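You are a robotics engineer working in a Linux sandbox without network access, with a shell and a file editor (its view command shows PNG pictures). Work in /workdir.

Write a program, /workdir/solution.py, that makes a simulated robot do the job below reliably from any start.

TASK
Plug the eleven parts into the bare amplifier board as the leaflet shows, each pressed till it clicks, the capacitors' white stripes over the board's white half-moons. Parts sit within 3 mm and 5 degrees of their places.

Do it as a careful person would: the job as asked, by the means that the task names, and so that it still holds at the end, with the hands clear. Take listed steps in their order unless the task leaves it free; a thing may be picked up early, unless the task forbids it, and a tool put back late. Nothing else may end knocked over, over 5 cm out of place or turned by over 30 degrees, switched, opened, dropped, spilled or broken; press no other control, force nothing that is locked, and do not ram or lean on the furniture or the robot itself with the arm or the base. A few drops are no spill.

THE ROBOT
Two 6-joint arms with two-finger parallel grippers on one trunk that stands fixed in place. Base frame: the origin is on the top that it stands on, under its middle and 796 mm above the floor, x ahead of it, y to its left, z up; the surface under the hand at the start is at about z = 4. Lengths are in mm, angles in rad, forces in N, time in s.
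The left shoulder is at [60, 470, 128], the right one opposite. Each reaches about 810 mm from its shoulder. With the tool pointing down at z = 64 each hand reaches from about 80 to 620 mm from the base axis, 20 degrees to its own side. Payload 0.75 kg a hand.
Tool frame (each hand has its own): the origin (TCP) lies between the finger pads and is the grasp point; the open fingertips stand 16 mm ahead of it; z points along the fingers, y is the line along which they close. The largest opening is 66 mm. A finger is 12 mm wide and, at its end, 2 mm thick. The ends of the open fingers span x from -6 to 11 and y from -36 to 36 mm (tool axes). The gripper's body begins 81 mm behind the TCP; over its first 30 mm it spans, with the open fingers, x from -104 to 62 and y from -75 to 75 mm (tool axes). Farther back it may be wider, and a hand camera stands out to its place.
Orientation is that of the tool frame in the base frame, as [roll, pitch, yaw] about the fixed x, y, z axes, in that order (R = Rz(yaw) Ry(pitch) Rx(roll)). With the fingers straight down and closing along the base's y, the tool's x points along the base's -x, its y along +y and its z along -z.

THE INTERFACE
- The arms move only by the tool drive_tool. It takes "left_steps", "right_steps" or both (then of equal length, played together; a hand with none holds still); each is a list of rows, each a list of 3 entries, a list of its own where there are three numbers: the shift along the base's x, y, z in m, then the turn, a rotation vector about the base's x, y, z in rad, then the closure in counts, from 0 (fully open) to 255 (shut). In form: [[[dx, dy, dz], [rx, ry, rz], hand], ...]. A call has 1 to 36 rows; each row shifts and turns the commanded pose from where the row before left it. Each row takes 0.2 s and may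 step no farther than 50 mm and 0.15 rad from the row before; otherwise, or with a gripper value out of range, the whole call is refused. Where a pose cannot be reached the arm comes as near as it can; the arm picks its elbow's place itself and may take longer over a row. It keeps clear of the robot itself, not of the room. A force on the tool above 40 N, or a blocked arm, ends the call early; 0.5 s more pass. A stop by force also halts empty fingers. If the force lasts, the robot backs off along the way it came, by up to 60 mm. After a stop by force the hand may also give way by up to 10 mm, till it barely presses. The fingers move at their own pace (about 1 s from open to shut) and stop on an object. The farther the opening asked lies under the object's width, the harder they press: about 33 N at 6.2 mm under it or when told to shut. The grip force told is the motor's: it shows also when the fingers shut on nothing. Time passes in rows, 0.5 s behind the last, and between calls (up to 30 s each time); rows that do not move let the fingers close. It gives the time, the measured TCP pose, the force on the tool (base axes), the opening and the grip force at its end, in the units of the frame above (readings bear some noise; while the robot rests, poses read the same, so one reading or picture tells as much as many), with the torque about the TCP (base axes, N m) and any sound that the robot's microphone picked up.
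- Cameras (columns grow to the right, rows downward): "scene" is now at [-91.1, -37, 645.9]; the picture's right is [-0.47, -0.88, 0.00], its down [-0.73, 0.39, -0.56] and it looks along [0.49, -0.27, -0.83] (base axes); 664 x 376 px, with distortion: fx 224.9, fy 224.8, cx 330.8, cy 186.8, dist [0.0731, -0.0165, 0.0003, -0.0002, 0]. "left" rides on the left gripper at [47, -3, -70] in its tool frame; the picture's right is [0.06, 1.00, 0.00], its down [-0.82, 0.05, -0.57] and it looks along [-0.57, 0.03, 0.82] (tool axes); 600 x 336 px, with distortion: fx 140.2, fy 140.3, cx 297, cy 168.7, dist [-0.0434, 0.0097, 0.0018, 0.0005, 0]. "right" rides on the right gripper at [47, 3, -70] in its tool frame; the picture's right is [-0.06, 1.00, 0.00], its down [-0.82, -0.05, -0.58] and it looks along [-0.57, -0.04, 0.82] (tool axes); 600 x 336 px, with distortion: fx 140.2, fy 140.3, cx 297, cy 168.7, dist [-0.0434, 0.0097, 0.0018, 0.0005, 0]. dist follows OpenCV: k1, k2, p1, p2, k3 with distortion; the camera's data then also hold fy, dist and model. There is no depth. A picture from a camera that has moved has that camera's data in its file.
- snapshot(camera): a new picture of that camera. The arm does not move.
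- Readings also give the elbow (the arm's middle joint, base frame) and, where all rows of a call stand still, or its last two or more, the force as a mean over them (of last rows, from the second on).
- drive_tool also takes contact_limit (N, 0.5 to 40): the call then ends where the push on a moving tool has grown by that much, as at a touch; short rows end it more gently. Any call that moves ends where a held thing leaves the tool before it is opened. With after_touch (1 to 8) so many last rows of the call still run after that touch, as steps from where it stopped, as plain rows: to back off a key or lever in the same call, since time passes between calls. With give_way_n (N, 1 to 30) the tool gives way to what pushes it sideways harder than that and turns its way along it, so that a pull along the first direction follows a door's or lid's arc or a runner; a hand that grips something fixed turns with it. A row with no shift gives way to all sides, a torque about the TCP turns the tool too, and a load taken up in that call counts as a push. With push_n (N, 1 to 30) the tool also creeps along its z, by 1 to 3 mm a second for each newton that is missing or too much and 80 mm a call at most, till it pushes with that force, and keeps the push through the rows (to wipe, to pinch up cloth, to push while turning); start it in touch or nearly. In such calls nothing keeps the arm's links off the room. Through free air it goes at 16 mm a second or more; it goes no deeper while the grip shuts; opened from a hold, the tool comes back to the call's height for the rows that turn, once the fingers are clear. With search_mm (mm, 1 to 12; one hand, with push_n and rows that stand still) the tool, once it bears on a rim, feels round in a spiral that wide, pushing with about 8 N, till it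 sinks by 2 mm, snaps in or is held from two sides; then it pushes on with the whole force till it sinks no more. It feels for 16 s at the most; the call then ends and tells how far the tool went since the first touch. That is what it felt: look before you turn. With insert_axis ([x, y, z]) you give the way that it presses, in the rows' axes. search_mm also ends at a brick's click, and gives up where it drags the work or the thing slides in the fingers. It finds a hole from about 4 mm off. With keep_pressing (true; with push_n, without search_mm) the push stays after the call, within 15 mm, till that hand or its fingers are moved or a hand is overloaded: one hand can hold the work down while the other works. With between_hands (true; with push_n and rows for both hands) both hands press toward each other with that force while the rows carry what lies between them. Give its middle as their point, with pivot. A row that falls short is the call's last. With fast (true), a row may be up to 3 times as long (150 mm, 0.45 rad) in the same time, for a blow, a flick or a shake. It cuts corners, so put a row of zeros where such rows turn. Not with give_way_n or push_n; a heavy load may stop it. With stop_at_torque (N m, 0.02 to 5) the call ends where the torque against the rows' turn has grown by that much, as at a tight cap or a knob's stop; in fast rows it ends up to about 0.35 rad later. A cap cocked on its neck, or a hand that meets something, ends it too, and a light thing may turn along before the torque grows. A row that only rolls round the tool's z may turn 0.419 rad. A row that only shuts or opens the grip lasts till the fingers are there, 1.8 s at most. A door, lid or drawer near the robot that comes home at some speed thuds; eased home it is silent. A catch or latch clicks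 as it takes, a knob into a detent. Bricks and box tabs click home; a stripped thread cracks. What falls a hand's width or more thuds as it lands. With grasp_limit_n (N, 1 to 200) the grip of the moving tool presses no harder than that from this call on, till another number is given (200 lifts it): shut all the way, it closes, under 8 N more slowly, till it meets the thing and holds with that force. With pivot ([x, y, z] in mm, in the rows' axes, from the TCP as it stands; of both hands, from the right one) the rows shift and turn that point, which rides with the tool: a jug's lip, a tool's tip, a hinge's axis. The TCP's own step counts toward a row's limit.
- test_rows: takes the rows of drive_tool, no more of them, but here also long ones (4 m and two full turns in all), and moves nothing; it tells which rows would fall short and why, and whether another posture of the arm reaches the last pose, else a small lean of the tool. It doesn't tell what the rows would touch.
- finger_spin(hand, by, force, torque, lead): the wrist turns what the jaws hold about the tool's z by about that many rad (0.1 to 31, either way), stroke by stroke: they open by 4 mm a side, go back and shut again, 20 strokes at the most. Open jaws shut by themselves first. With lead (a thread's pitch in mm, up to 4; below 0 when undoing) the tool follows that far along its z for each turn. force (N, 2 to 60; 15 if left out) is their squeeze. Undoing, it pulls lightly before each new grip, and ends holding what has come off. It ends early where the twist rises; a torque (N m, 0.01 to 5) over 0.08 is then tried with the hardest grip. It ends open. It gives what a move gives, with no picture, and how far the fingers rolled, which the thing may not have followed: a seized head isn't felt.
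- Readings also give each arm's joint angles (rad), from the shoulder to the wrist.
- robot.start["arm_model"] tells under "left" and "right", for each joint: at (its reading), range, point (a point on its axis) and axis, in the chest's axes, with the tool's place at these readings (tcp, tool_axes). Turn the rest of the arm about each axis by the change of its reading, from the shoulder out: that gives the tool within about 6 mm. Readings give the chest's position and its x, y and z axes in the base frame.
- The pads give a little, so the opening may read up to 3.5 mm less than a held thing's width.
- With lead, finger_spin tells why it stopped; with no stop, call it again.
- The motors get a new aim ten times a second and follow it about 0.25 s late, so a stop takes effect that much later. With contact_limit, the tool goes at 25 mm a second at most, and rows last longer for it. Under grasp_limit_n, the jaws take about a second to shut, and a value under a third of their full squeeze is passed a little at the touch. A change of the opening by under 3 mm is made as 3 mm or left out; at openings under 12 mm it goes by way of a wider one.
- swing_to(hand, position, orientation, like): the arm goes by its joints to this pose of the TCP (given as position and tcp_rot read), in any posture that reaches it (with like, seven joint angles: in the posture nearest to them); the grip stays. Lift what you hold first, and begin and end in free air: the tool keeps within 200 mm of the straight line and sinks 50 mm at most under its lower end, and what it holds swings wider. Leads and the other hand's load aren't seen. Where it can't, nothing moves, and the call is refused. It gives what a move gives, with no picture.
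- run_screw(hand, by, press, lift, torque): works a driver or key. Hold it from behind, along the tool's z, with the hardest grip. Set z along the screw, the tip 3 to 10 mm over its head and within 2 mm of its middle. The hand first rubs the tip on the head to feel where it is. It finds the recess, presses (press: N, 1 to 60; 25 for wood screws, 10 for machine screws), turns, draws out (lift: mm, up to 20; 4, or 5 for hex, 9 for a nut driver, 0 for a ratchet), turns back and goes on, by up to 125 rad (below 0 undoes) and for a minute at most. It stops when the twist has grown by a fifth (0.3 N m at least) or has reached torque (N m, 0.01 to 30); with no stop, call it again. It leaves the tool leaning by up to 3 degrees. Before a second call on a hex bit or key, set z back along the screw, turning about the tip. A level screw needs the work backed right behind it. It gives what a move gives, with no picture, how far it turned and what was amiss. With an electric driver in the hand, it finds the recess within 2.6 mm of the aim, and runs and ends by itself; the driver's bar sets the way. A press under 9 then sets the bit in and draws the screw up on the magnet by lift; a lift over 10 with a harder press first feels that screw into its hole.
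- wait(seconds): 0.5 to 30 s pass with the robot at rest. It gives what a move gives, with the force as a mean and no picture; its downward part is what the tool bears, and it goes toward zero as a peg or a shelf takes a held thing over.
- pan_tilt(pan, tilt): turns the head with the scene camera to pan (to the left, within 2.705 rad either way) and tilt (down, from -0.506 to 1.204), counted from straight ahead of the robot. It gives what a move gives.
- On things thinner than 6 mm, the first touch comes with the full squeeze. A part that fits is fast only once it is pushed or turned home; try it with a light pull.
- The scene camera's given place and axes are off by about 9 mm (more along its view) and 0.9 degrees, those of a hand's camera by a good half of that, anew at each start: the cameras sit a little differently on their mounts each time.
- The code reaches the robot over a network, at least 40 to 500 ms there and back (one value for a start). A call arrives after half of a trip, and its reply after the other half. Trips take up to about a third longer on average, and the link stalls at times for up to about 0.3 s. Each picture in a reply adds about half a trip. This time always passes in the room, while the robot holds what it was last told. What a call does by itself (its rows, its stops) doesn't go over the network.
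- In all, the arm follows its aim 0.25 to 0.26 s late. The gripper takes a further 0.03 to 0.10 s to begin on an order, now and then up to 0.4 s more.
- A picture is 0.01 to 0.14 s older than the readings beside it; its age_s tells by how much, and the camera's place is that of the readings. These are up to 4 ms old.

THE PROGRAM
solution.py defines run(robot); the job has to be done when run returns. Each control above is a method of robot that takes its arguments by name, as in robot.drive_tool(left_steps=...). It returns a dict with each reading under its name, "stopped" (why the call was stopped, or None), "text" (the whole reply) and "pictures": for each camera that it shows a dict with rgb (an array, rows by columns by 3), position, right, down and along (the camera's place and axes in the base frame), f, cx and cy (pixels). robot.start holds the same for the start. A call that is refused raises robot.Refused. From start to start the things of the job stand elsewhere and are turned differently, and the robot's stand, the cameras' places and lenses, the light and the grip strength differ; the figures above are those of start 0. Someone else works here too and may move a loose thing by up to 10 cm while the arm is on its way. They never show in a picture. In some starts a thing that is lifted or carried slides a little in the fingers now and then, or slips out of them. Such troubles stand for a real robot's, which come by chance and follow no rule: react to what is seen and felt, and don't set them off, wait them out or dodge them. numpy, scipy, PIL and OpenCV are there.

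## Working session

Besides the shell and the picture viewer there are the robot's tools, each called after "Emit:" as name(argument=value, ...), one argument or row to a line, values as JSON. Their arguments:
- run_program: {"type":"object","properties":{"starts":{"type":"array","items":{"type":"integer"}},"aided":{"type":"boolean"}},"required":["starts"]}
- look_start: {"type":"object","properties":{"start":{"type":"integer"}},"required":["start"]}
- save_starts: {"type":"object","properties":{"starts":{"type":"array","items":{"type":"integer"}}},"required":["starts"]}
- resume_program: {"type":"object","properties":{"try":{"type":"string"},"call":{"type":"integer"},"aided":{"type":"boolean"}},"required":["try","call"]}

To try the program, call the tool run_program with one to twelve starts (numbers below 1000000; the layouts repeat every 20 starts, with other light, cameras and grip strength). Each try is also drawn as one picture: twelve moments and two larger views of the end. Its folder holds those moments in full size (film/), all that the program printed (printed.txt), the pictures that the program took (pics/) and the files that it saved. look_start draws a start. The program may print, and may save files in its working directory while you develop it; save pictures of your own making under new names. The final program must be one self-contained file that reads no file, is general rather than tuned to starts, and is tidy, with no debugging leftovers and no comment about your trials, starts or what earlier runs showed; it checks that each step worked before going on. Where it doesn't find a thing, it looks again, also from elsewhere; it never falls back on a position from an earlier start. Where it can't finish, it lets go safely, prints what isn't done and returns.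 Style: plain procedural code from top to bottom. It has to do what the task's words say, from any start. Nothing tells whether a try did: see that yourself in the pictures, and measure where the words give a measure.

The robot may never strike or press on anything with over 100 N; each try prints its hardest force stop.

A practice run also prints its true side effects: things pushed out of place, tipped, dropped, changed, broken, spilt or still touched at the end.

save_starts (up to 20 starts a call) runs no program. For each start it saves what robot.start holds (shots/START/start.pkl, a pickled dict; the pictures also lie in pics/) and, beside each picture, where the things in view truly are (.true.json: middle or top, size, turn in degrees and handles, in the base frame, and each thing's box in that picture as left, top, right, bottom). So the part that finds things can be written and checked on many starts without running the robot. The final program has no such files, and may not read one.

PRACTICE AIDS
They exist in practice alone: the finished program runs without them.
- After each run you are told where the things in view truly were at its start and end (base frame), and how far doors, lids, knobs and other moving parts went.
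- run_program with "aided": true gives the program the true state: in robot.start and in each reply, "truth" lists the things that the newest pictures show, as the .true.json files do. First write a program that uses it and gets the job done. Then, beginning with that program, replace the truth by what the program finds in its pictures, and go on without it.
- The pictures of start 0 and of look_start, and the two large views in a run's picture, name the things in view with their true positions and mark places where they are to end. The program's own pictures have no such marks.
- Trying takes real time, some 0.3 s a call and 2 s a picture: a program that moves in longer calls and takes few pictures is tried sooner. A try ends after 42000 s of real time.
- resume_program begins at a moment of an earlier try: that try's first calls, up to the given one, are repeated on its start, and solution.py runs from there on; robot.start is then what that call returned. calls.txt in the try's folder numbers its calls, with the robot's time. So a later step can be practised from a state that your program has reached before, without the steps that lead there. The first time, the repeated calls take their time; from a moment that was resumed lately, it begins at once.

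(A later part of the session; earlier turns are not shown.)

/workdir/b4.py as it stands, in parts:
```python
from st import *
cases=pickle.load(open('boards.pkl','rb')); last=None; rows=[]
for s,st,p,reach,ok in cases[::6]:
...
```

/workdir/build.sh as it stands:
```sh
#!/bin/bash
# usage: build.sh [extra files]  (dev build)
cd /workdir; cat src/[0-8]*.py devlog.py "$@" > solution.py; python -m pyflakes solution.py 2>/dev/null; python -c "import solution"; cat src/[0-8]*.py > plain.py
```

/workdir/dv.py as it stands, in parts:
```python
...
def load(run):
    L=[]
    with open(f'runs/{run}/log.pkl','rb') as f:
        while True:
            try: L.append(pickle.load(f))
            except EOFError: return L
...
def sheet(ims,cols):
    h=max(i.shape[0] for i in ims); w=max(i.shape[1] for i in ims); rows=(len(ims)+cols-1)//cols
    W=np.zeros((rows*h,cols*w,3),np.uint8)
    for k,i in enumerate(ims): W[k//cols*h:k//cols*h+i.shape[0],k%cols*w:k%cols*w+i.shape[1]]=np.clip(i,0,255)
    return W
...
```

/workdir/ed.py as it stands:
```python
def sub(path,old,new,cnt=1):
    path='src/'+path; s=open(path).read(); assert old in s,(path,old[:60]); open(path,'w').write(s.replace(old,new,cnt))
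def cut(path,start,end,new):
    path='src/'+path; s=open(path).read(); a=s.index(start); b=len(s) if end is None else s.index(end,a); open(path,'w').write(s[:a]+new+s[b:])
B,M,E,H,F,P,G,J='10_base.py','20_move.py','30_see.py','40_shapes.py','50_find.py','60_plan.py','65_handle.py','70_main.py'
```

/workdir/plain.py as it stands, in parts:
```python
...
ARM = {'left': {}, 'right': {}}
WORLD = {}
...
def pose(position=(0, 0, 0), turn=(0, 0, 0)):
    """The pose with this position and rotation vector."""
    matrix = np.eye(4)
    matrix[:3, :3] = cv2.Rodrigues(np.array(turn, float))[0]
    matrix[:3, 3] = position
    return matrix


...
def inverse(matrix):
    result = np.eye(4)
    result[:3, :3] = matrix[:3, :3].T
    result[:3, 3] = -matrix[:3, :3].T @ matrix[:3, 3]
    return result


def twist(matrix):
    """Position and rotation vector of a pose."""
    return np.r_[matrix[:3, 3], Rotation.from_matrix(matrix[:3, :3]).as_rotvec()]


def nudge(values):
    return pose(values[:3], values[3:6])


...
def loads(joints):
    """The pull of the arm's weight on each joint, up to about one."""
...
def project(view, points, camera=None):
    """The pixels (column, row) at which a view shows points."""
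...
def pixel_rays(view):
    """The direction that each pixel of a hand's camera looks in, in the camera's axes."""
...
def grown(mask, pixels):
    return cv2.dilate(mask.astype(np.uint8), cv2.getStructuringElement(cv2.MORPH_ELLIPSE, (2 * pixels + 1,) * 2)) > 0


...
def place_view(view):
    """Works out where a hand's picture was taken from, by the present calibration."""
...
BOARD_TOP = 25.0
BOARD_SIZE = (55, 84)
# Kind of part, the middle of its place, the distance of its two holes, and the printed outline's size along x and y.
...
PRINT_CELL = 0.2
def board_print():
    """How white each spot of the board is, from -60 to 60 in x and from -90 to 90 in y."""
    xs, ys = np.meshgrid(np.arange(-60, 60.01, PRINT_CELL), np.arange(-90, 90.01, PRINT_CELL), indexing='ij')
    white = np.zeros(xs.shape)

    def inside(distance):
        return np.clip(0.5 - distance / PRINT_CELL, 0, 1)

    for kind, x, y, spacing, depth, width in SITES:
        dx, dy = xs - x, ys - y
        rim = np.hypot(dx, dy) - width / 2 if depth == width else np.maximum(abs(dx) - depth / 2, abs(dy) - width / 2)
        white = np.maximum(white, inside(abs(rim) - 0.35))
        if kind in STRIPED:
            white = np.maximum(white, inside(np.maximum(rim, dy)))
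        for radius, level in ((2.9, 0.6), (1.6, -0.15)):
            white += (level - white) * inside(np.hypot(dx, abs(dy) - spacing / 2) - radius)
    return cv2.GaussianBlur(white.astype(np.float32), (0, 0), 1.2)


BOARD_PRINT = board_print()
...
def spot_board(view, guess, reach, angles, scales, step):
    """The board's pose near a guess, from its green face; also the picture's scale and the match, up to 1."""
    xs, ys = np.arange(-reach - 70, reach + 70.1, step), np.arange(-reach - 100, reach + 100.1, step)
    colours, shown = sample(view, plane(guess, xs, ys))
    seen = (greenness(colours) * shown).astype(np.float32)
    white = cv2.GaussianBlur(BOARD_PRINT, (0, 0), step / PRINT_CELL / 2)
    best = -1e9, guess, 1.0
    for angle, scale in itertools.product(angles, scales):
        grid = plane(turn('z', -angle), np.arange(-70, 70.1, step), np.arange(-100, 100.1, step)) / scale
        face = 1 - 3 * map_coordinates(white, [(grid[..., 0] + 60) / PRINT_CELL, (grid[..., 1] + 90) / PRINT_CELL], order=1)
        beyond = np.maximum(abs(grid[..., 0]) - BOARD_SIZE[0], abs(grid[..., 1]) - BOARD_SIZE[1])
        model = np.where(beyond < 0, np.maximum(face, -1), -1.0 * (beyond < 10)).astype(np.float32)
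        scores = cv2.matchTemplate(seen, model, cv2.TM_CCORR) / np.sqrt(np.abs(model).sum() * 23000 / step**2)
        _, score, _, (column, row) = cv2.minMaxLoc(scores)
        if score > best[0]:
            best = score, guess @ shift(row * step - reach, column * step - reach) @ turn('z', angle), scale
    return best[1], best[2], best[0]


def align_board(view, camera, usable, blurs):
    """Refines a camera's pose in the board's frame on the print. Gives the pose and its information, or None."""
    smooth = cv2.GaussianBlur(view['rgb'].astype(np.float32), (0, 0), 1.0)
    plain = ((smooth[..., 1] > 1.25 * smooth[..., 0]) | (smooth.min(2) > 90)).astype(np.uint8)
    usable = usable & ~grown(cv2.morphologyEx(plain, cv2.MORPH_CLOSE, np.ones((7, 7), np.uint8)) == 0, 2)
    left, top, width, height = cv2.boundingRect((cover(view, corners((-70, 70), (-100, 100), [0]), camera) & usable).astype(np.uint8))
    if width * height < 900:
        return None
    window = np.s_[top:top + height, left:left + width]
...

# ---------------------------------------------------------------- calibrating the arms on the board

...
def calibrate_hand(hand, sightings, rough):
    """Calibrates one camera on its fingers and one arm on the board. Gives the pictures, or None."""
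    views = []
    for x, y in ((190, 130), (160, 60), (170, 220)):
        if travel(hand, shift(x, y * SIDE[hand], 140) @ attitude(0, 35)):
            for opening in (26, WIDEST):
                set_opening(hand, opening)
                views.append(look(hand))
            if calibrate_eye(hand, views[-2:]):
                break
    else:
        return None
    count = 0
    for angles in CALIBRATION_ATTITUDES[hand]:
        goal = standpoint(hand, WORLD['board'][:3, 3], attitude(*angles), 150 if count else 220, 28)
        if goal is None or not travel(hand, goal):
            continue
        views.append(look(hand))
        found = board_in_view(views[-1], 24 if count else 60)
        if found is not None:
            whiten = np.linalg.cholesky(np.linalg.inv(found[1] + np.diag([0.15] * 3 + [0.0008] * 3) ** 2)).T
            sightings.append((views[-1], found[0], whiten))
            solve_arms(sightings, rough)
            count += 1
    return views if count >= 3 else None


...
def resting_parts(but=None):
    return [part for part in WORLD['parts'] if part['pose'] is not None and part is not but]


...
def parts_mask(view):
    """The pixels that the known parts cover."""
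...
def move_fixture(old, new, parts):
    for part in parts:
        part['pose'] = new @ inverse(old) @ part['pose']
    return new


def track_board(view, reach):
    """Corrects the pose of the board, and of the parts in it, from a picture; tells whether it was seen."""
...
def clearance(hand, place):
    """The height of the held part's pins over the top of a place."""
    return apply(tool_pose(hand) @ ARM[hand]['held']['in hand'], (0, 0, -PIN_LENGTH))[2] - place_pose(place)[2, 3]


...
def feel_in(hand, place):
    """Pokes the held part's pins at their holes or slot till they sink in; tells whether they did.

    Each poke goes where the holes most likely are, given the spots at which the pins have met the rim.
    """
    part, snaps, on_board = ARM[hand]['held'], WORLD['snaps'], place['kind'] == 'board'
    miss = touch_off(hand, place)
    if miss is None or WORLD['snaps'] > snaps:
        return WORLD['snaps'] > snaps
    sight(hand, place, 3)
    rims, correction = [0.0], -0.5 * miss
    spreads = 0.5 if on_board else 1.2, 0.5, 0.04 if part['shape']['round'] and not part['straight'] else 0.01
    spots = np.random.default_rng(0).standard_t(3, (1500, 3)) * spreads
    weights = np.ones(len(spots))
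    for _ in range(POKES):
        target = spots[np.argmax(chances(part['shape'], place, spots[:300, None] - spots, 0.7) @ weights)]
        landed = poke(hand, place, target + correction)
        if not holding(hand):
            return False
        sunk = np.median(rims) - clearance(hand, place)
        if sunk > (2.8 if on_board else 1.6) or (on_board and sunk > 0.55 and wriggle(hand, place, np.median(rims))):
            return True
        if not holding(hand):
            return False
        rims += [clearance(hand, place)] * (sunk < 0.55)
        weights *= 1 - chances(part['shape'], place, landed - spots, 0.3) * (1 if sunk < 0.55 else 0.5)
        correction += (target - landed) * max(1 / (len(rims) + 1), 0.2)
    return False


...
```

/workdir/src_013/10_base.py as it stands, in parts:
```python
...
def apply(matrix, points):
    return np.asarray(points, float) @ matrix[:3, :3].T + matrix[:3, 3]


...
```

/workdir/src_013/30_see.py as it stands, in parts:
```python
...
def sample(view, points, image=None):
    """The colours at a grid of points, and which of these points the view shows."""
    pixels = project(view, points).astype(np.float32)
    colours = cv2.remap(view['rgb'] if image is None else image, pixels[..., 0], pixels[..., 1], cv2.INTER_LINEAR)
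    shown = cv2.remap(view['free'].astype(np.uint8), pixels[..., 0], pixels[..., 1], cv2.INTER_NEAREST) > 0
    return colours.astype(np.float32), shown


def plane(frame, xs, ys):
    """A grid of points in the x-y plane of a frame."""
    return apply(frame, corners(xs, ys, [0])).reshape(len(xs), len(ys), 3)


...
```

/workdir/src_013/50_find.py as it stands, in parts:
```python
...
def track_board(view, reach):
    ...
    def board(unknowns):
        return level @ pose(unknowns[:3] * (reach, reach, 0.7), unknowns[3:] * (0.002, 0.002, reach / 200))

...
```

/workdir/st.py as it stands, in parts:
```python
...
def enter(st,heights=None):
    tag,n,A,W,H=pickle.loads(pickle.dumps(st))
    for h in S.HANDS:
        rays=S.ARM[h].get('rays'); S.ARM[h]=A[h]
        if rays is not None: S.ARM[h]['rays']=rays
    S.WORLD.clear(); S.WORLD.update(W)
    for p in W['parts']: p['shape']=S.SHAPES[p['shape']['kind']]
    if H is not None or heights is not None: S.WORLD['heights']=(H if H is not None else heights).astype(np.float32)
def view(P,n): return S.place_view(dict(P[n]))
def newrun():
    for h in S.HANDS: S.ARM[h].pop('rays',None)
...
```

```bash
cd /workdir && cp plain.py plain_old.py && cat > p1.py <<'E'
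from ed import *
sub(E,"BOARD_SIZE = (55, 84)","BOARD_SIZE = (54.8, 84.5)")
cut(E,"def align_board(","# ---------------------------------------------------------------- calibrating the arms",'''def pull_of(model, image, mask, blur, hits, flow):
    """What it tells of a camera's pose that a picture should look like a model, where flow() gives the pixels' motion.

    Gives the information matrix, the small move that the picture asks for, and how alike the two are.
    """
    if blur:
        share = cv2.GaussianBlur(mask.astype(np.float32), (0, 0), blur) + 1e-6
        model, image = (cv2.GaussianBlur(layer * mask, (0, 0), blur) / share for layer in (model, image))
    if mask.sum() < 150 or model[mask].std() < 0.05:
        return np.zeros((6, 6)), np.zeros(6), 0.0
    points, slope = hits[mask].astype(float), np.stack(np.gradient(model)[::-1], -1)[mask]
    terms = np.r_[[model[mask], np.ones(len(points)), points[:, 0] / 50, points[:, 1] / 80], -(flow(points) * slope).sum(2)]
    weights = np.ones(len(points))
    for _ in range(3):
        normal = (terms * weights) @ terms.T + np.diag([1e-6] * 4 + [1e-3] * 3 + [10] * 3)
        solution = np.linalg.solve(normal, (terms * weights) @ image[mask])
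        misfit = image[mask] - solution @ terms
        weights = 1 / (1 + (misfit / (4 * np.median(abs(misfit)) + 0.02)) ** 2)
    gain, (_, covariance), (_, variance) = max(solution[0], 0.35), *np.cov(model[mask], image[mask], aweights=weights**0.5)
    information = np.linalg.inv(np.linalg.inv(normal)[4:, 4:]) * (gain / (3.5 * misfit.std() + 0.01)) ** 2
    return information, solution[4:] / gain, covariance / np.sqrt(variance * np.cov(model[mask], aweights=weights**0.5))


def align_board(view, camera, usable, blurs, spreads):
    """Refines a camera's pose in the board's frame on the print and the edge. Gives the pose and its covariance, or None.

    The spreads tell how far the board may lie from where that pose has it.
    """
    def hits_of(rays):
        directions = rays @ camera[:3, :3].T.astype(np.float32)
        return (camera[:3, 3] - directions * camera[2, 3] / np.minimum(directions[..., 2:], -1e-3)).astype(np.float32)

    def flow(points):
        pixels = project(view, points, camera)
        return np.array([(project(view, points, camera @ nudge(step)) - pixels) / step.max() for step in steps])

    colours, start, steps = view['rgb'] / view['white'], camera, np.diag([0.1] * 3 + [1e-3] * 3)
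    red, green, blue = np.moveaxis(cv2.GaussianBlur(colours, (0, 0), 1.0), -1, 0)
    plain = ((green > 1.3 * red) | (np.minimum(red, blue) > 0.42)).astype(np.uint8)
    plain = ~grown(cv2.morphologyEx(plain, cv2.MORPH_CLOSE, np.ones((7, 7), np.uint8)) == 0, 2)
    usable = usable & ~grown((np.maximum(red - green, blue - green) > 0.15), 2)
    left, top, width, height = cv2.boundingRect((np.all(abs(hits_of(pixel_rays(view))[..., :2]) < (70, 100), -1) & usable).astype(np.uint8))
    if width * height < 900:
        return None
    window = np.s_[top:top + height, left:left + width]
    rays, usable, plain, (red, green, _) = pixel_rays(view)[window], usable[window], plain[window], np.moveaxis(colours[window], -1, 0)
    for blur in blurs:
        hits = hits_of(rays)
        beyond = (abs(hits[..., :2]) - BOARD_SIZE).max(-1)
        fine = cv2.resize((hits[..., :2] + np.float32([60, 90])) / np.float32(PRINT_CELL), None, fx=3, fy=3)
        model = cv2.resize(cv2.remap(BOARD_PRINT, fine[..., 1], fine[..., 0], cv2.INTER_LINEAR), (width, height), interpolation=cv2.INTER_AREA)
        whiteness, face = np.moveaxis(cv2.GaussianBlur(model, (0, 0), 0.8), -1, 0)
        pulls = [pull_of(whiteness, red, usable & plain & (beyond < -2), blur, hits, flow),
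                 pull_of(face, 3 * (green - red), usable & (abs(beyond) < 4), blur, hits, flow)]
        pulls = [pull for pull in pulls if pull[2] > (0.2 if blur else 0.6)]
        if not pulls:
            return None
        strays = np.array([twist(camera @ nudge(step) @ inverse(camera)) / step.max() / spreads for step in steps])
        normal = strays @ strays.T + sum(information for information, _, _ in pulls)
        asked = sum(information @ move for information, move, _ in pulls) - strays @ (twist(camera @ inverse(start)) / spreads)
        camera = camera @ nudge(np.linalg.solve(normal, asked))
    DEBUG[:] = [round(pull[2], 2) for pull in pulls]
    return (camera, np.linalg.inv(normal)) if max(pull[2] for pull in pulls) > 0.75 else None

DEBUG = []
def board_in_view(view, reach, calibrated=True):
    """The camera's pose in the board's frame and its covariance, or None; the board is within reach of where expected."""
    usable = view['free'] & ~parts_mask(view)
    camera = inverse(WORLD['board']) @ view['camera']
    spreads = np.array([4, 4, 0.8, 0.004, 0.004, 0.04] if calibrated else [30, 30, 30, 0.3, 0.3, 0.3])
    found = align_board(view, camera, usable, (3, 2, 1.5, 1, 0.5, 0, 0), spreads) if reach < 20 else None
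    if found is None and reach > 4:
        scales = [1.0] if calibrated else (0.9, 0.95, 1, 1.05, 1.1)
        spotted, scale, _ = spot_board(dict(view, free=usable), WORLD['board'], reach, (-8, -4, 0, 4, 8), scales, 2.0)
        camera = inverse(spotted) @ view['camera']
        camera[:3, 3] /= scale
        found = align_board(view, camera, usable, (4, 3, 2, 2, 1.5, 1, 0.5, 0, 0), spreads)
    return found


''')
sub(E,'''    return cv2.GaussianBlur(white.astype(np.float32), (0, 0), 1.2)''','''    face = inside(np.maximum(abs(xs) - BOARD_SIZE[0], abs(ys) - BOARD_SIZE[1]))
    return cv2.GaussianBlur(np.dstack([white, face]).astype(np.float32), (0, 0), 1.2)''')
sub(E,'"""How white each spot of the board is, from','"""How white each spot is and whether it belongs to the board, from')
sub(E,"cv2.GaussianBlur(BOARD_PRINT, (0, 0), step","cv2.GaussianBlur(BOARD_PRINT[..., 0], (0, 0), step")
sub(E,"board_in_view(views[-1], 24 if count else 60)","board_in_view(views[-1], 24 if count else 60, False)")
sub(G,"        rims += [clearance(hand, place)] * (sunk < 0.55)\n","        rims += [clearance(hand, place)] if sunk < 0.55 else []\n")
E
python p1.py && ./build.sh && cat > b5.py <<'E'
from st import *
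import sys,time, plain_old as O
cases=pickle.load(open('boards.pkl','rb')); last=None; rows=[]; rng=np.random.default_rng(0)
step=int(sys.argv[1]); t0=time.time()
for i,(s,st,p,reach,ok) in enumerate(cases):
    if ok and i%step: continue
    if s!=last: newrun()
    last=s; enter(st); v=S.place_view(dict(p)); B0=S.WORLD['board'].copy()
    old=None
    if ok:
        O.ARM.update(S.ARM); O.WORLD.clear(); O.WORLD.update(pickle.loads(pickle.dumps(st[3]))); 
        for h in S.HANDS:
            O.ARM[h]=dict(S.ARM[h]); 
            if S.ARM[h]['held'] is not None: O.ARM[h]['held']=O.WORLD['parts'][[q is S.ARM[h]['held'] for q in S.WORLD['parts']].index(True)]
        O.track_board(v,reach); old=O.WORLD['board'].copy()
    r=S.track_board(v,reach); dbg=list(S.DEBUG); B1=S.WORLD['board'].copy()
    enter(st); d=rng.normal(0,1,3); d[:2]*=(2.5 if reach==3 else 8)/np.linalg.norm(d[:2])
    S.WORLD['board']=S.move_fixture(B0,B0@S.pose((d[0],d[1],0),(0,0,d[2]*.01)),[q for q in S.resting_parts() if q['site'] is not None])
    r2=S.track_board(v,reach); B2=S.WORLD['board'].copy()
    f=lambda a,b: S.twist(S.inverse(a)@b)[[0,1,2,5]]*(1,1,1,57.3)
    rows.append((ok,r,r2,f(old,B1) if ok and r else np.full(4,np.nan),f(B1,B2) if r and r2 else np.full(4,np.nan),f(B0,B1)))
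    if not r or not r2 or abs(np.nan_to_num(rows[-1][3])).max()>.35 or abs(np.nan_to_num(rows[-1][4])).max()>.35 or (not ok and abs(rows[-1][5]).max()>1.5): print(i,s,st[1],reach,ok,r,r2,dbg,*rows[-1][3:])
print(len(rows),'oldfail',sum(not r[0] for r in rows),'fail',sum(not r[1] for r in rows),sum(not r[2] for r in rows),time.time()-t0)
for k in (3,4): A=np.array([r[k] for r in rows]); print(np.nanmedian(A,0),np.nanstd(A,0))
E
python b5.py 4
```

```text
10 72 195 12 False True True [np.float64(0.99)] [nan nan nan nan] [-0.07  0.05  0.75 -0.06] [ 0.07 -0.4  -1.13  0.1 ]
28 62 151 12 True True True [np.float64(0.92), np.float64(0.99)] [ 0.05 -0.46 -0.38  0.2 ] [-0.02 -0.02  0.07 -0.03] [ 0.41 -0.24 -0.14  0.17]
32 62 202 12 False True True [np.float64(0.98)] [nan nan nan nan] [0.18 0.22 0.64 0.08] [-0.17 -0.64 -1.34  0.04]
40 62 318 12 True True True [np.float64(0.97), np.float64(0.96)] [ 0.14  0.04 -0.4   0.01] [-0.    0.05 -0.07  0.03] [-0.39  0.8  -0.71 -0.08]
56 77 213 12 True True True [np.float64(0.97), np.float64(0.99)] [-0.07 -0.05  0.45  0.02] [-0.04 -0.03  0.01  0.03] [-0.25 -0.2   0.72  0.03]
64 77 325 12 True True True [np.float64(0.96), np.float64(0.98)] [ 0.35 -0.13  0.03  0.11] [-0.01 -0.03 -0.01  0.01] [ 1.16 -0.71  0.68  0.08]
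69 77 440 3 False True True [np.float64(0.74), np.float64(0.95)] [nan nan nan nan] [-0.11 -0.05 -0.18  0.08] [-1.55  0.17  1.65  0.52]
80 68 367 12 False True True [np.float64(0.99)] [nan nan nan nan] [ 0.   -0.02  0.46  0.  ] [-0.07 -0.48 -0.9  -0.16]
84 68 437 3 True True True [np.float64(0.79), np.float64(0.97)] [-0.04  0.5   0.42 -0.2 ] [-0.32  0.03  0.21  0.15] [-0.72  1.81  1.78  0.06]
88 68 506 3 False True True [np.float64(0.63), np.float64(0.98)] [nan nan nan nan] [ 0.06 -0.74  0.04  0.05] [-0.22 -0.21  0.97  0.28]
96 73 109 3 True True True [np.float64(0.81), np.float64(0.94)] [ 0.12  0.43 -0.28 -0.12] [-0.01 -0.01  0.01  0.01] [ 0.01  0.41  0.03 -0.04]
100 73 150 3 True True True [np.float64(0.96), np.float64(0.99)] [-0.22 -0.02  0.39 -0.08] [ 0.01 -0.04  0.03  0.05] [-0.08 -0.12  0.27 -0.06]
112 73 489 12 False True True [np.float64(0.78), np.float64(0.98)] [nan nan nan nan] [-1.87  0.26  0.45  0.96] [-0.4  -0.17 -0.43  0.04]
119 73 593 12 False True True [np.float64(0.96), np.float64(0.97)] [nan nan nan nan] [ 0.48  0.52  1.93 -0.04] [-0.24  0.3  -1.08  0.22]
128 61 155 3 True True True [np.float64(0.93), np.float64(0.98)] [ 0.22 -0.44 -0.44  0.18] [-0.    0.   -0.01 -0.01] [ 0.32 -0.43 -0.48  0.24]
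160 65 351 12 True True True [np.float64(0.98), np.float64(0.95)] [ 0.22 -0.24 -0.54 -0.17] [ 0.    0.02  0.03 -0.03] [ 1.04 -1.88  0.63 -0.43]
164 65 397 12 True True True [np.float64(0.93), np.float64(0.99)] [-0.07 -0.13  0.76  0.12] [-0.16 -0.03 -0.31 -0.14] [-0.12 -0.01 -0.08  0.2 ]
172 65 649 3 True True True [np.float64(0.96), np.float64(0.97)] [ 0.01 -0.08 -0.37  0.17] [-0.03  0.04  0.01  0.02] [ 0.24  0.23  0.36 -0.14]
183 60 221 12 False True True [np.float64(0.95), np.float64(0.97)] [nan nan nan nan] [ 0.63  1.06 -0.01 -0.7 ] [-0.75  1.24 -0.3   0.37]
194 60 402 3 False True True [np.float64(0.94), np.float64(0.96)] [nan nan nan nan] [ 0.07  0.09 -0.41 -0.26] [-0.17  0.04  0.38  0.11]
196 60 423 3 True True True [np.float64(0.96), np.float64(0.97)] [-0.05 -0.12 -0.36  0.22] [-0.02  0.01 -0.17  0.07] [ 0.03  0.05  0.22 -0.18]
211 67 300 12 False True True [np.float64(0.67), np.float64(0.96)] [nan nan nan nan] [-0.1   0.07  0.43  0.1 ] [-0.21  0.16  0.56 -0.03]
212 67 307 3 True True True [np.float64(0.83), np.float64(0.97)] [-0.04  0.34  0.4  -0.07] [ 0.01  0.01  0.03 -0.03] [-0.21  0.5   1.01 -0.08]
220 67 420 3 False True True [np.float64(0.8), np.float64(0.96)] [nan nan nan nan] [-0.53  0.02  0.18 -0.05] [-1.4   0.63  1.86  0.4 ]
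224 67 450 3 True True True [np.float64(0.8), np.float64(0.96)] [-0.02  0.46 -0.22  0.11] [-0.    0.03  0.16 -0.03] [-0.13 -0.44  0.76  0.28]
96 oldfail 52 fail 0 0 44.79302191734314
[-0.02  0.01 -0.11  0.01] [0.13 0.2  0.28 0.09]
[ 0.    0.01 -0.    0.  ] [0.23 0.15 0.26 0.14]
```

```bash
cd /workdir && cat > p2.py <<'E'
from ed import *
sub(E,"def pull_of(model, image, mask, blur, hits, flow):","def pull_of(model, image, mask, blur, hits, flow, bias):")
sub(E,"    information = np.linalg.inv(np.linalg.inv(normal)[4:, 4:]) * (gain / (3.5 * misfit.std() + 0.01)) ** 2\n",
"    spread = np.linalg.inv(normal)[4:, 4:] * ((3.5 * misfit.std() + 0.01) / gain) ** 2\n    information = np.linalg.inv(spread + np.diag([1] * 3 + [1e-4] * 3) * bias**2)\n")
sub(E,"blur, hits, flow),\n","blur, hits, flow, 0.05),\n")
sub(E,"blur, hits, flow)]","blur, hits, flow, 0.3)]")
E
python p2.py && ./build.sh && python b5.py 4 | cut -c1-150; cat > b6.py <<'E'
from st import *
import sys
cases=pickle.load(open('boards.pkl','rb')); out=[]
for i in map(int,sys.argv[1:]):
    s,st,p,reach,ok=cases[i]; newrun(); enter(st); v=S.place_view(dict(p)); S.track_board(v,reach)
    v2=dict(v,free=v['free']&~S.parts_mask(v))
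    xs,ys=np.arange(-60,60.01,.4),np.arange(-90,90.01,.4)
    c,sh=S.sample(v2,S.plane(S.WORLD['board'],xs,ys)); c=np.clip(c/v['white']*300,0,255)*(.4+.6*sh[...,None])
    m=S.BOARD_PRINT[::2,::2]; e=cv2.Canny(((m[...,0]>.4)*255).astype(np.uint8),50,100)|cv2.Canny(((m[...,1]>.5)*255).astype(np.uint8),50,100)
    c[(e>0)&sh]=c[(e>0)&sh]*.5+(127,0,127); c=c[::-1,::-1].astype(np.uint8).copy(); cv2.putText(c,str(i),(3,15),0,.5,(255,0,0),1); out.append(c)
cv2.imwrite('k4.png',sheet(out,3)[...,::-1])
E
python b6.py 112 119 183 69 220 10
```

```text
10 72 195 12 False True True [np.float64(0.99)] [nan nan nan nan] [-0.4   0.52  0.58 -0.25] [ 0.22 -0.67 -0.72  0.09]
20 72 317 12 True True True [np.float64(0.95), np.float64(0.94)] [-0.03 -0.    0.05 -0.01] [ 0.21  0.02 -0.38  0.06] [-0.28  0.25 -0.37  0.17]
32 62 202 12 False True True [np.float64(0.98)] [nan nan nan nan] [0.13 0.97 0.27 0.14] [-0.02 -1.06 -0.75  0.01]
46 62 479 12 False True True [np.float64(0.97)] [nan nan nan nan] [-0.2  -0.78 -0.04  0.1 ] [ 1.16  0.81 -0.03 -0.23]
69 77 440 3 False True True [np.float64(0.74), np.float64(0.95)] [nan nan nan nan] [ 0.32 -0.02 -0.31  0.09] [-1.77  0.12  1.59  0.5 ]
84 68 437 3 True True True [np.float64(0.79), np.float64(0.97)] [ 0.02  0.22  0.18 -0.12] [-1.14 -0.19  0.52  0.73] [-0.66  1.53  1.53  0.13]
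88 68 506 3 False True True [np.float64(0.65), np.float64(0.97)] [nan nan nan nan] [ 0.37 -0.8   0.07  0.11] [-0.39 -0.15  0.65  0.21]
108 73 349 3 True True True [np.float64(0.97), np.float64(0.95)] [-0.01 -0.02  0.15  0.01] [-0.16 -0.16  0.36 -0.07] [ 0.05  0.29 -0.19  0.02]
112 73 489 12 False True True [np.float64(0.81), np.float64(0.95)] [nan nan nan nan] [-2.79 -0.15  0.61  1.27] [ 0.17 -0.39 -0.58 -0.16]
119 73 593 12 False True True [np.float64(0.96), np.float64(0.95)] [nan nan nan nan] [0.68 0.02 1.5  0.  ] [-0.44  0.07 -0.59  0.23]
153 65 190 12 False True True [np.float64(0.99)] [nan nan nan nan] [0.48 0.73 0.11 0.08] [-0.39 -0.52 -0.67  0.  ]
154 65 197 3 False True True [np.float64(0.98)] [nan nan nan nan] [0.38 0.56 0.22 0.07] [-0.48 -0.88  0.01 -0.15]
160 65 351 12 True True True [np.float64(0.98), np.float64(0.94)] [ 0.02 -0.22 -0.44 -0.09] [-0.03  0.03  0.03 -0.05] [ 0.84 -1.86  0.74 -0.35]
164 65 397 12 True True True [np.float64(0.93), np.float64(0.98)] [-0.18 -0.1   0.79  0.05] [-0.23 -0.11 -0.12  0.06] [-0.22  0.02 -0.04  0.13]
168 65 490 3 False True True [np.float64(0.93), np.float64(0.94)] [nan nan nan nan] [-0.41 -0.12  0.72  0.19] [-0.08 -0.28  1.22  0.15]
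169 65 502 12 False True True [np.float64(0.95), np.float64(0.96)] [nan nan nan nan] [ 0.35  0.18 -0.58  0.09] [ 0.09 -0.1   0.54  0.07]
170 65 512 12 False True True [np.float64(0.95), np.float64(0.96)] [nan nan nan nan] [ 0.37  0.13 -0.74  0.17] [ 0.15 -0.19  0.53 -0.01]
183 60 221 12 False True True [np.float64(0.95), np.float64(0.97)] [nan nan nan nan] [ 0.79  1.13 -0.15 -1.03] [-0.73  1.28 -0.38  0.37]
194 60 402 3 False True True [np.float64(0.94), np.float64(0.92)] [nan nan nan nan] [-0.05  0.08 -0.42 -0.26] [-0.23  0.24  0.7   0.13]
211 67 300 12 False True True [np.float64(0.67), np.float64(0.97)] [nan nan nan nan] [-0.14  0.05  0.43  0.07] [-0.22 -0.02  0.57 -0.01]
219 67 413 12 False True True [np.float64(0.93), np.float64(0.96)] [nan nan nan nan] [ 0.05 -0.04 -0.38  0.2 ] [-0.05  0.07  0.08  0.17]
220 67 420 3 False True True [np.float64(0.81), np.float64(0.94)] [nan nan nan nan] [-0.01 -0.19  0.44  0.1 ] [-1.39  0.26  1.75  0.32]
224 67 450 3 True True True [np.float64(0.83), np.float64(0.93)] [-0.1   0.12 -0.28  0.15] [-0.03 -0.3   0.63 -0.11] [-0.2  -0.79  0.71  0.32]
236 63 276 12 False True True [np.float64(0.99)] [nan nan nan nan] [-0.15  0.39  0.26 -0.16] [-0.58 -0.88 -0.26 -0.1 ]
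237 63 283 3 False True True [np.float64(0.99)] [nan nan nan nan] [0.32 0.48 0.16 0.15] [-0.2  -0.45  0.09  0.  ]
96 oldfail 52 fail 0 0 41.81657838821411
[-0.01 -0.01  0.01  0.  ] [0.04 0.07 0.17 0.05]
[-0. -0.  0.  0.] [0.36 0.24 0.27 0.2 ]
```

View /workdir/k4.png

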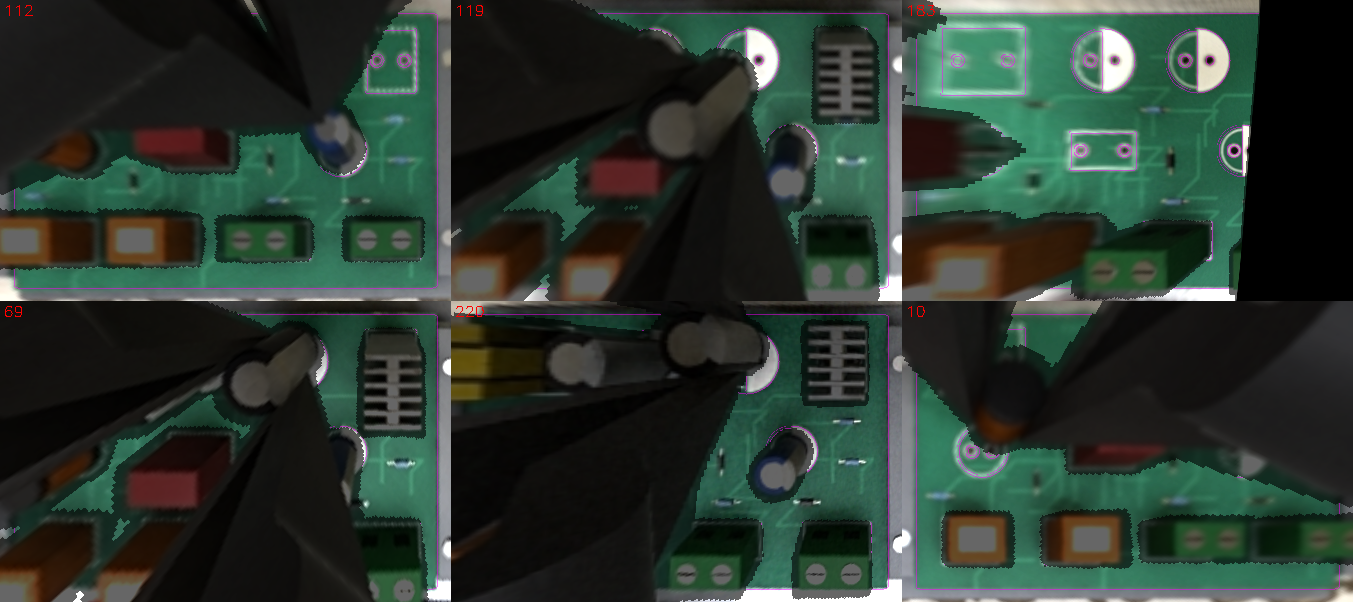

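```bash
cd /workdir && cat > p2.py <<'E'
from ed import *
sub(E,"    return cv2.GaussianBlur(np.dstack([white, face]).astype(np.float32), (0, 0), 1.2)","    near = cv2.dilate(inside(0.2 - white), np.ones((33, 33)))\n    return cv2.GaussianBlur(np.dstack([white, near, face]).astype(np.float32), (0, 0), 1.2)")
sub(E,'"""How white each spot is and whether it belongs to the board, from -60 to 60 in x and from -90 to 90 in y."""','"""How white each spot is, whether it is near the print and whether on the board; x from -60 to 60, y from -90 to 90."""')
sub(E,"inside(0.2 - white)","1.0 * (white > 0.2)")
sub(E,"whiteness, face = np","whiteness, near, face = np")
sub(E,"usable & plain & (beyond < -2)","usable & plain & (near > 0.5) & (beyond < -2)")
sub(E,"mask.sum() < 150","mask.sum() < 100")
sub(F,"unknowns[:3] * (reach, reach, 0.7), unknowns[3:] * (0.002, 0.002, reach / 200)","unknowns[:3] * (reach / 3, reach / 3, 0.6), unknowns[3:] * (0.002, 0.002, reach / 400)")
E
python p2.py && ./build.sh && sed -i 's/(2.5 if reach==3 else 8)/(1.2 if reach==3 else 8)/; s/d\[2\]\*.01/d[2]*.003/' b5.py && python b5.py 3 | sed 's/np.float64//g' | cut -c1-150
```

```text
16 72 272 12 False True True [(0.9), (0.95)] [nan nan nan nan] [-1.04 -1.23 -0.65 -0.07] [ 0.15 -0.51  0.36  0.26]
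44 62 452 12 False True True [(0.98), (0.94)] [nan nan nan nan] [ 0.27  0.3   0.56 -0.08] [-0.14  0.69  0.28 -0.2 ]
46 62 479 12 False True True [(0.93), (0.91)] [nan nan nan nan] [ 0.69  0.6  -0.52  0.31] [ 0.85 -0.23  0.45 -0.47]
69 77 440 3 False True True [(0.93), (0.95)] [nan nan nan nan] [-0.35 -0.01 -0.1   0.02] [-1.64  0.09  1.66  0.44]
84 68 437 3 True True True [(0.9), (0.97)] [-0.    0.31  0.27 -0.16] [-0.37 -0.08  0.13  0.23] [-0.69  1.62  1.62  0.1 ]
90 68 527 3 True True True [(0.96), (0.92)] [-0.   -0.07  0.13  0.1 ] [ 0.06  0.15 -0.49 -0.15] [-0.17 -0.06  0.65 -0.05]
92 68 548 3 False True True [(0.93), (0.87)] [nan nan nan nan] [-0.05  0.14 -0.36 -0.01] [-0.12 -0.16  0.23  0.25]
104 73 256 3 False True True [(0.78), (0.98)] [nan nan nan nan] [-0.58 -0.42 -0.1  -0.11] [-0.08 -0.11 -0.1   0.08]
112 73 489 12 False True True [(0.94), (0.95)] [nan nan nan nan] [-0.97  0.13 -0.06  0.26] [ 0.05 -0.42 -0.55 -0.1 ]
117 73 573 12 True True True [(0.98), (0.96)] [ 0.05 -0.02  0.09  0.04] [0.23 0.08 0.45 0.01] [-0.23 -0.17  0.22 -0.06]
119 73 593 12 False True True [(0.98), (0.95)] [nan nan nan nan] [ 0.3  -0.    0.72 -0.02] [-0.45  0.03 -0.63  0.28]
131 61 198 12 False True True [(0.89), (0.97)] [nan nan nan nan] [-0.46  0.04 -0.13 -0.27] [ 0.08  0.1  -0.29  0.04]
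165 65 469 12 True True True [(0.92), (0.98)] [-0.25 -0.55  0.15  0.62] [0.01 0.04 0.17 0.02] [-1.1   0.63  0.98  0.2 ]
168 65 490 3 False True True [(0.94), (0.95)] [nan nan nan nan] [-0.42 -0.11  0.87  0.11] [-0.05 -0.27  1.04  0.2 ]
169 65 502 12 False True True [(0.96), (0.97)] [nan nan nan nan] [ 0.29  0.43 -0.33 -0.43] [ 0.12 -0.1   0.45  0.11]
170 65 512 12 False True True [(0.96), (0.96)] [nan nan nan nan] [-0.02  0.21  0.3  -1.41] [ 0.17 -0.19  0.43  0.02]
207 67 233 12 True True True [(0.96), (0.98)] [-0.06  0.04  0.38 -0.03] [-0.05 -0.02  0.09  0.02] [-0.31  0.05  0.46  0.04]
209 67 255 12 False True True [(0.78), (0.96)] [nan nan nan nan] [-0.64  0.03  0.13 -0.27] [ 0.1  -0.15 -0.21  0.11]
210 67 262 3 False True True [(0.66), (0.96)] [nan nan nan nan] [-0.39  0.07  0.11 -0.23] [-0.2  -0.61  0.24  0.14]
220 67 420 3 False True True [(0.94), (0.94)] [nan nan nan nan] [-0.02 -0.12  0.05  0.15] [-1.33  0.21  1.76  0.28]
225 67 465 12 False True True [(0.96)] [nan nan nan nan] [-0.11  0.07 -0.48 -0.15] [ 0.47  0.51 -0.05  0.2 ]
237 63 283 3 False True True [(0.82), (0.97)] [nan nan nan nan] [-0.38  0.    0.09 -0.23] [0.07 0.06 0.25 0.13]
246 63 714 12 True True True [(0.98), (0.97)] [-0.03 -0.07  0.44 -0.1 ] [ 0.16 -0.04 -0.06  0.12] [-0.36  0.35  0.71 -0.14]
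115 oldfail 52 fail 0 0 48.224000692367554
[-0.   -0.01  0.05 -0.  ] [0.06 0.09 0.13 0.1 ]
[-0.01  0.    0.   -0.  ] [0.21 0.16 0.19 0.17]
```

```bash
cd /workdir && cat > b7.py <<'E'
from st import *
cases=pickle.load(open('boards.pkl','rb')); last=None; R={}
for i,(s,st,p,reach,ok) in enumerate(cases):
    if s!=last: newrun()
    last=s; enter(st); part=S.ARM[p['hand']]['held']
    if part is None or reach!=3: continue
    v=S.place_view(dict(p)); B0=S.WORLD['board'].copy(); r=S.track_board(v,reach); B1=S.WORLD['board']
    site=(v['tool']@part['in hand'])[:3,3]; d=S.apply(B1@S.inverse(B0),site)-site
    R.setdefault(part['shape']['kind'],[]).append(d)
    if part['shape']['kind'].startswith('tall'): print(i,s,d,(B1[2,3]-S.WORLD['bench'][2,3]).round(1),S.apply(S.inverse(B1),v['camera'][:3,3]).round(0),np.array(S.DEBUG))
for k in R: print(k,len(R[k]),np.mean(R[k],0),np.std(R[k],0))
E
python b7.py
```

```text
19 72 [ 0.06 -0.03  0.63] 0.6 [ 69. -27. 115.] [0.98 0.95]
21 72 [-0.24  0.12  0.13] 0.4 [ -6. -73.  97.] [0.96 0.93]
41 62 [-0.29 -0.19  0.31] 0.5 [ 65. -29. 112.] [0.97 0.95]
45 62 [-0.28  0.01  0.58] 0.1 [ 64. -66. 112.] [0.94 0.94]
67 77 [0.18 0.12 0.71] 1.1 [ 68. -27. 106.] [0.96 0.96]
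69 77 [-1.44  0.38  1.66] 0.6 [ 72. -65. 108.] [0.93 0.95]
90 68 [-0.16 -0.09  0.65] 1.2 [ 39. -28. 105.] [0.96 0.92]
92 68 [0.01 0.02 0.23] 1.0 [ 43. -67. 101.] [0.93 0.87]
118 73 [0.5  0.13 0.67] 1.0 [ 71. -24. 106.] [0.97 0.96]
120 73 [-0.64  0.06  0.81] 0.5 [ 71. -61. 107.] [0.94 0.95]
140 61 [ 0.21 -0.2   0.54] 0.7 [ 69. -21. 111.] [0.97 0.95]
142 61 [-0.14 -0.19  0.36] 0.6 [  0. -74.  90.] [0.94 0.93]
163 65 [0.28 0.14 0.49] 0.7 [ 66. -26. 104.] [0.97 0.96]
166 65 [-0.56 -0.2   0.76] 0.9 [ 17. -48.  87.] [0.94 0.98]
168 65 [-0.08 -0.13  1.04] 1.4 [  8. -45.  85.] [0.94 0.95]
172 65 [0.12 0.1  0.47] 0.6 [ 68. -23. 105.] [0.97 0.96]
174 65 [ 0.03 -0.53 -0.03] 0.6 [ -6. -68.  90.] [0.95 0.94]
196 60 [ 0.01 -0.09  0.47] 0.7 [ 75. -26. 103.] [0.97 0.95]
198 60 [ 0.08  0.07 -0.15] 0.4 [ -5. -76.  86.] [0.95 0.94]
218 67 [ 0.48 -0.11  0.49] 0.8 [ 69. -24. 108.] [0.96 0.96]
220 67 [-1.2   0.41  1.76] 0.4 [ 38. -72. 108.] [0.94 0.94]
222 67 [-0.21 -0.17  0.48] 0.6 [ 37. -73. 108.] [0.92 0.95]
224 67 [-0.04 -0.61  0.7 ] 0.5 [ 37. -83. 100.] [0.92 0.93]
247 63 [-0.07 -0.14  0.67] 0.8 [ 32. -36. 115.] [0.96 0.97]
terminal 20 [-0.04  0.02 -0.03] [0.12 0.17 0.15]
relay 20 [-0.07 -0.01 -0.01] [0.24 0.14 0.19]
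film capacitor 11 [-0.08 -0.06  0.28] [0.1  0.2  0.22]
choke 10 [-0.1  -0.07  0.11] [0.2  0.29 0.17]
blue capacitor 13 [-0.08  0.26  0.36] [0.29 0.43 0.48]
cooler 10 [-0.02  0.07 -0.13] [0.2  0.13 0.23]
transformer 10 [-0.29  0.13  0.12] [0.3  0.22 0.33]
tall capacitor 24 [-0.14 -0.05  0.6 ] [0.44 0.23 0.42]
```

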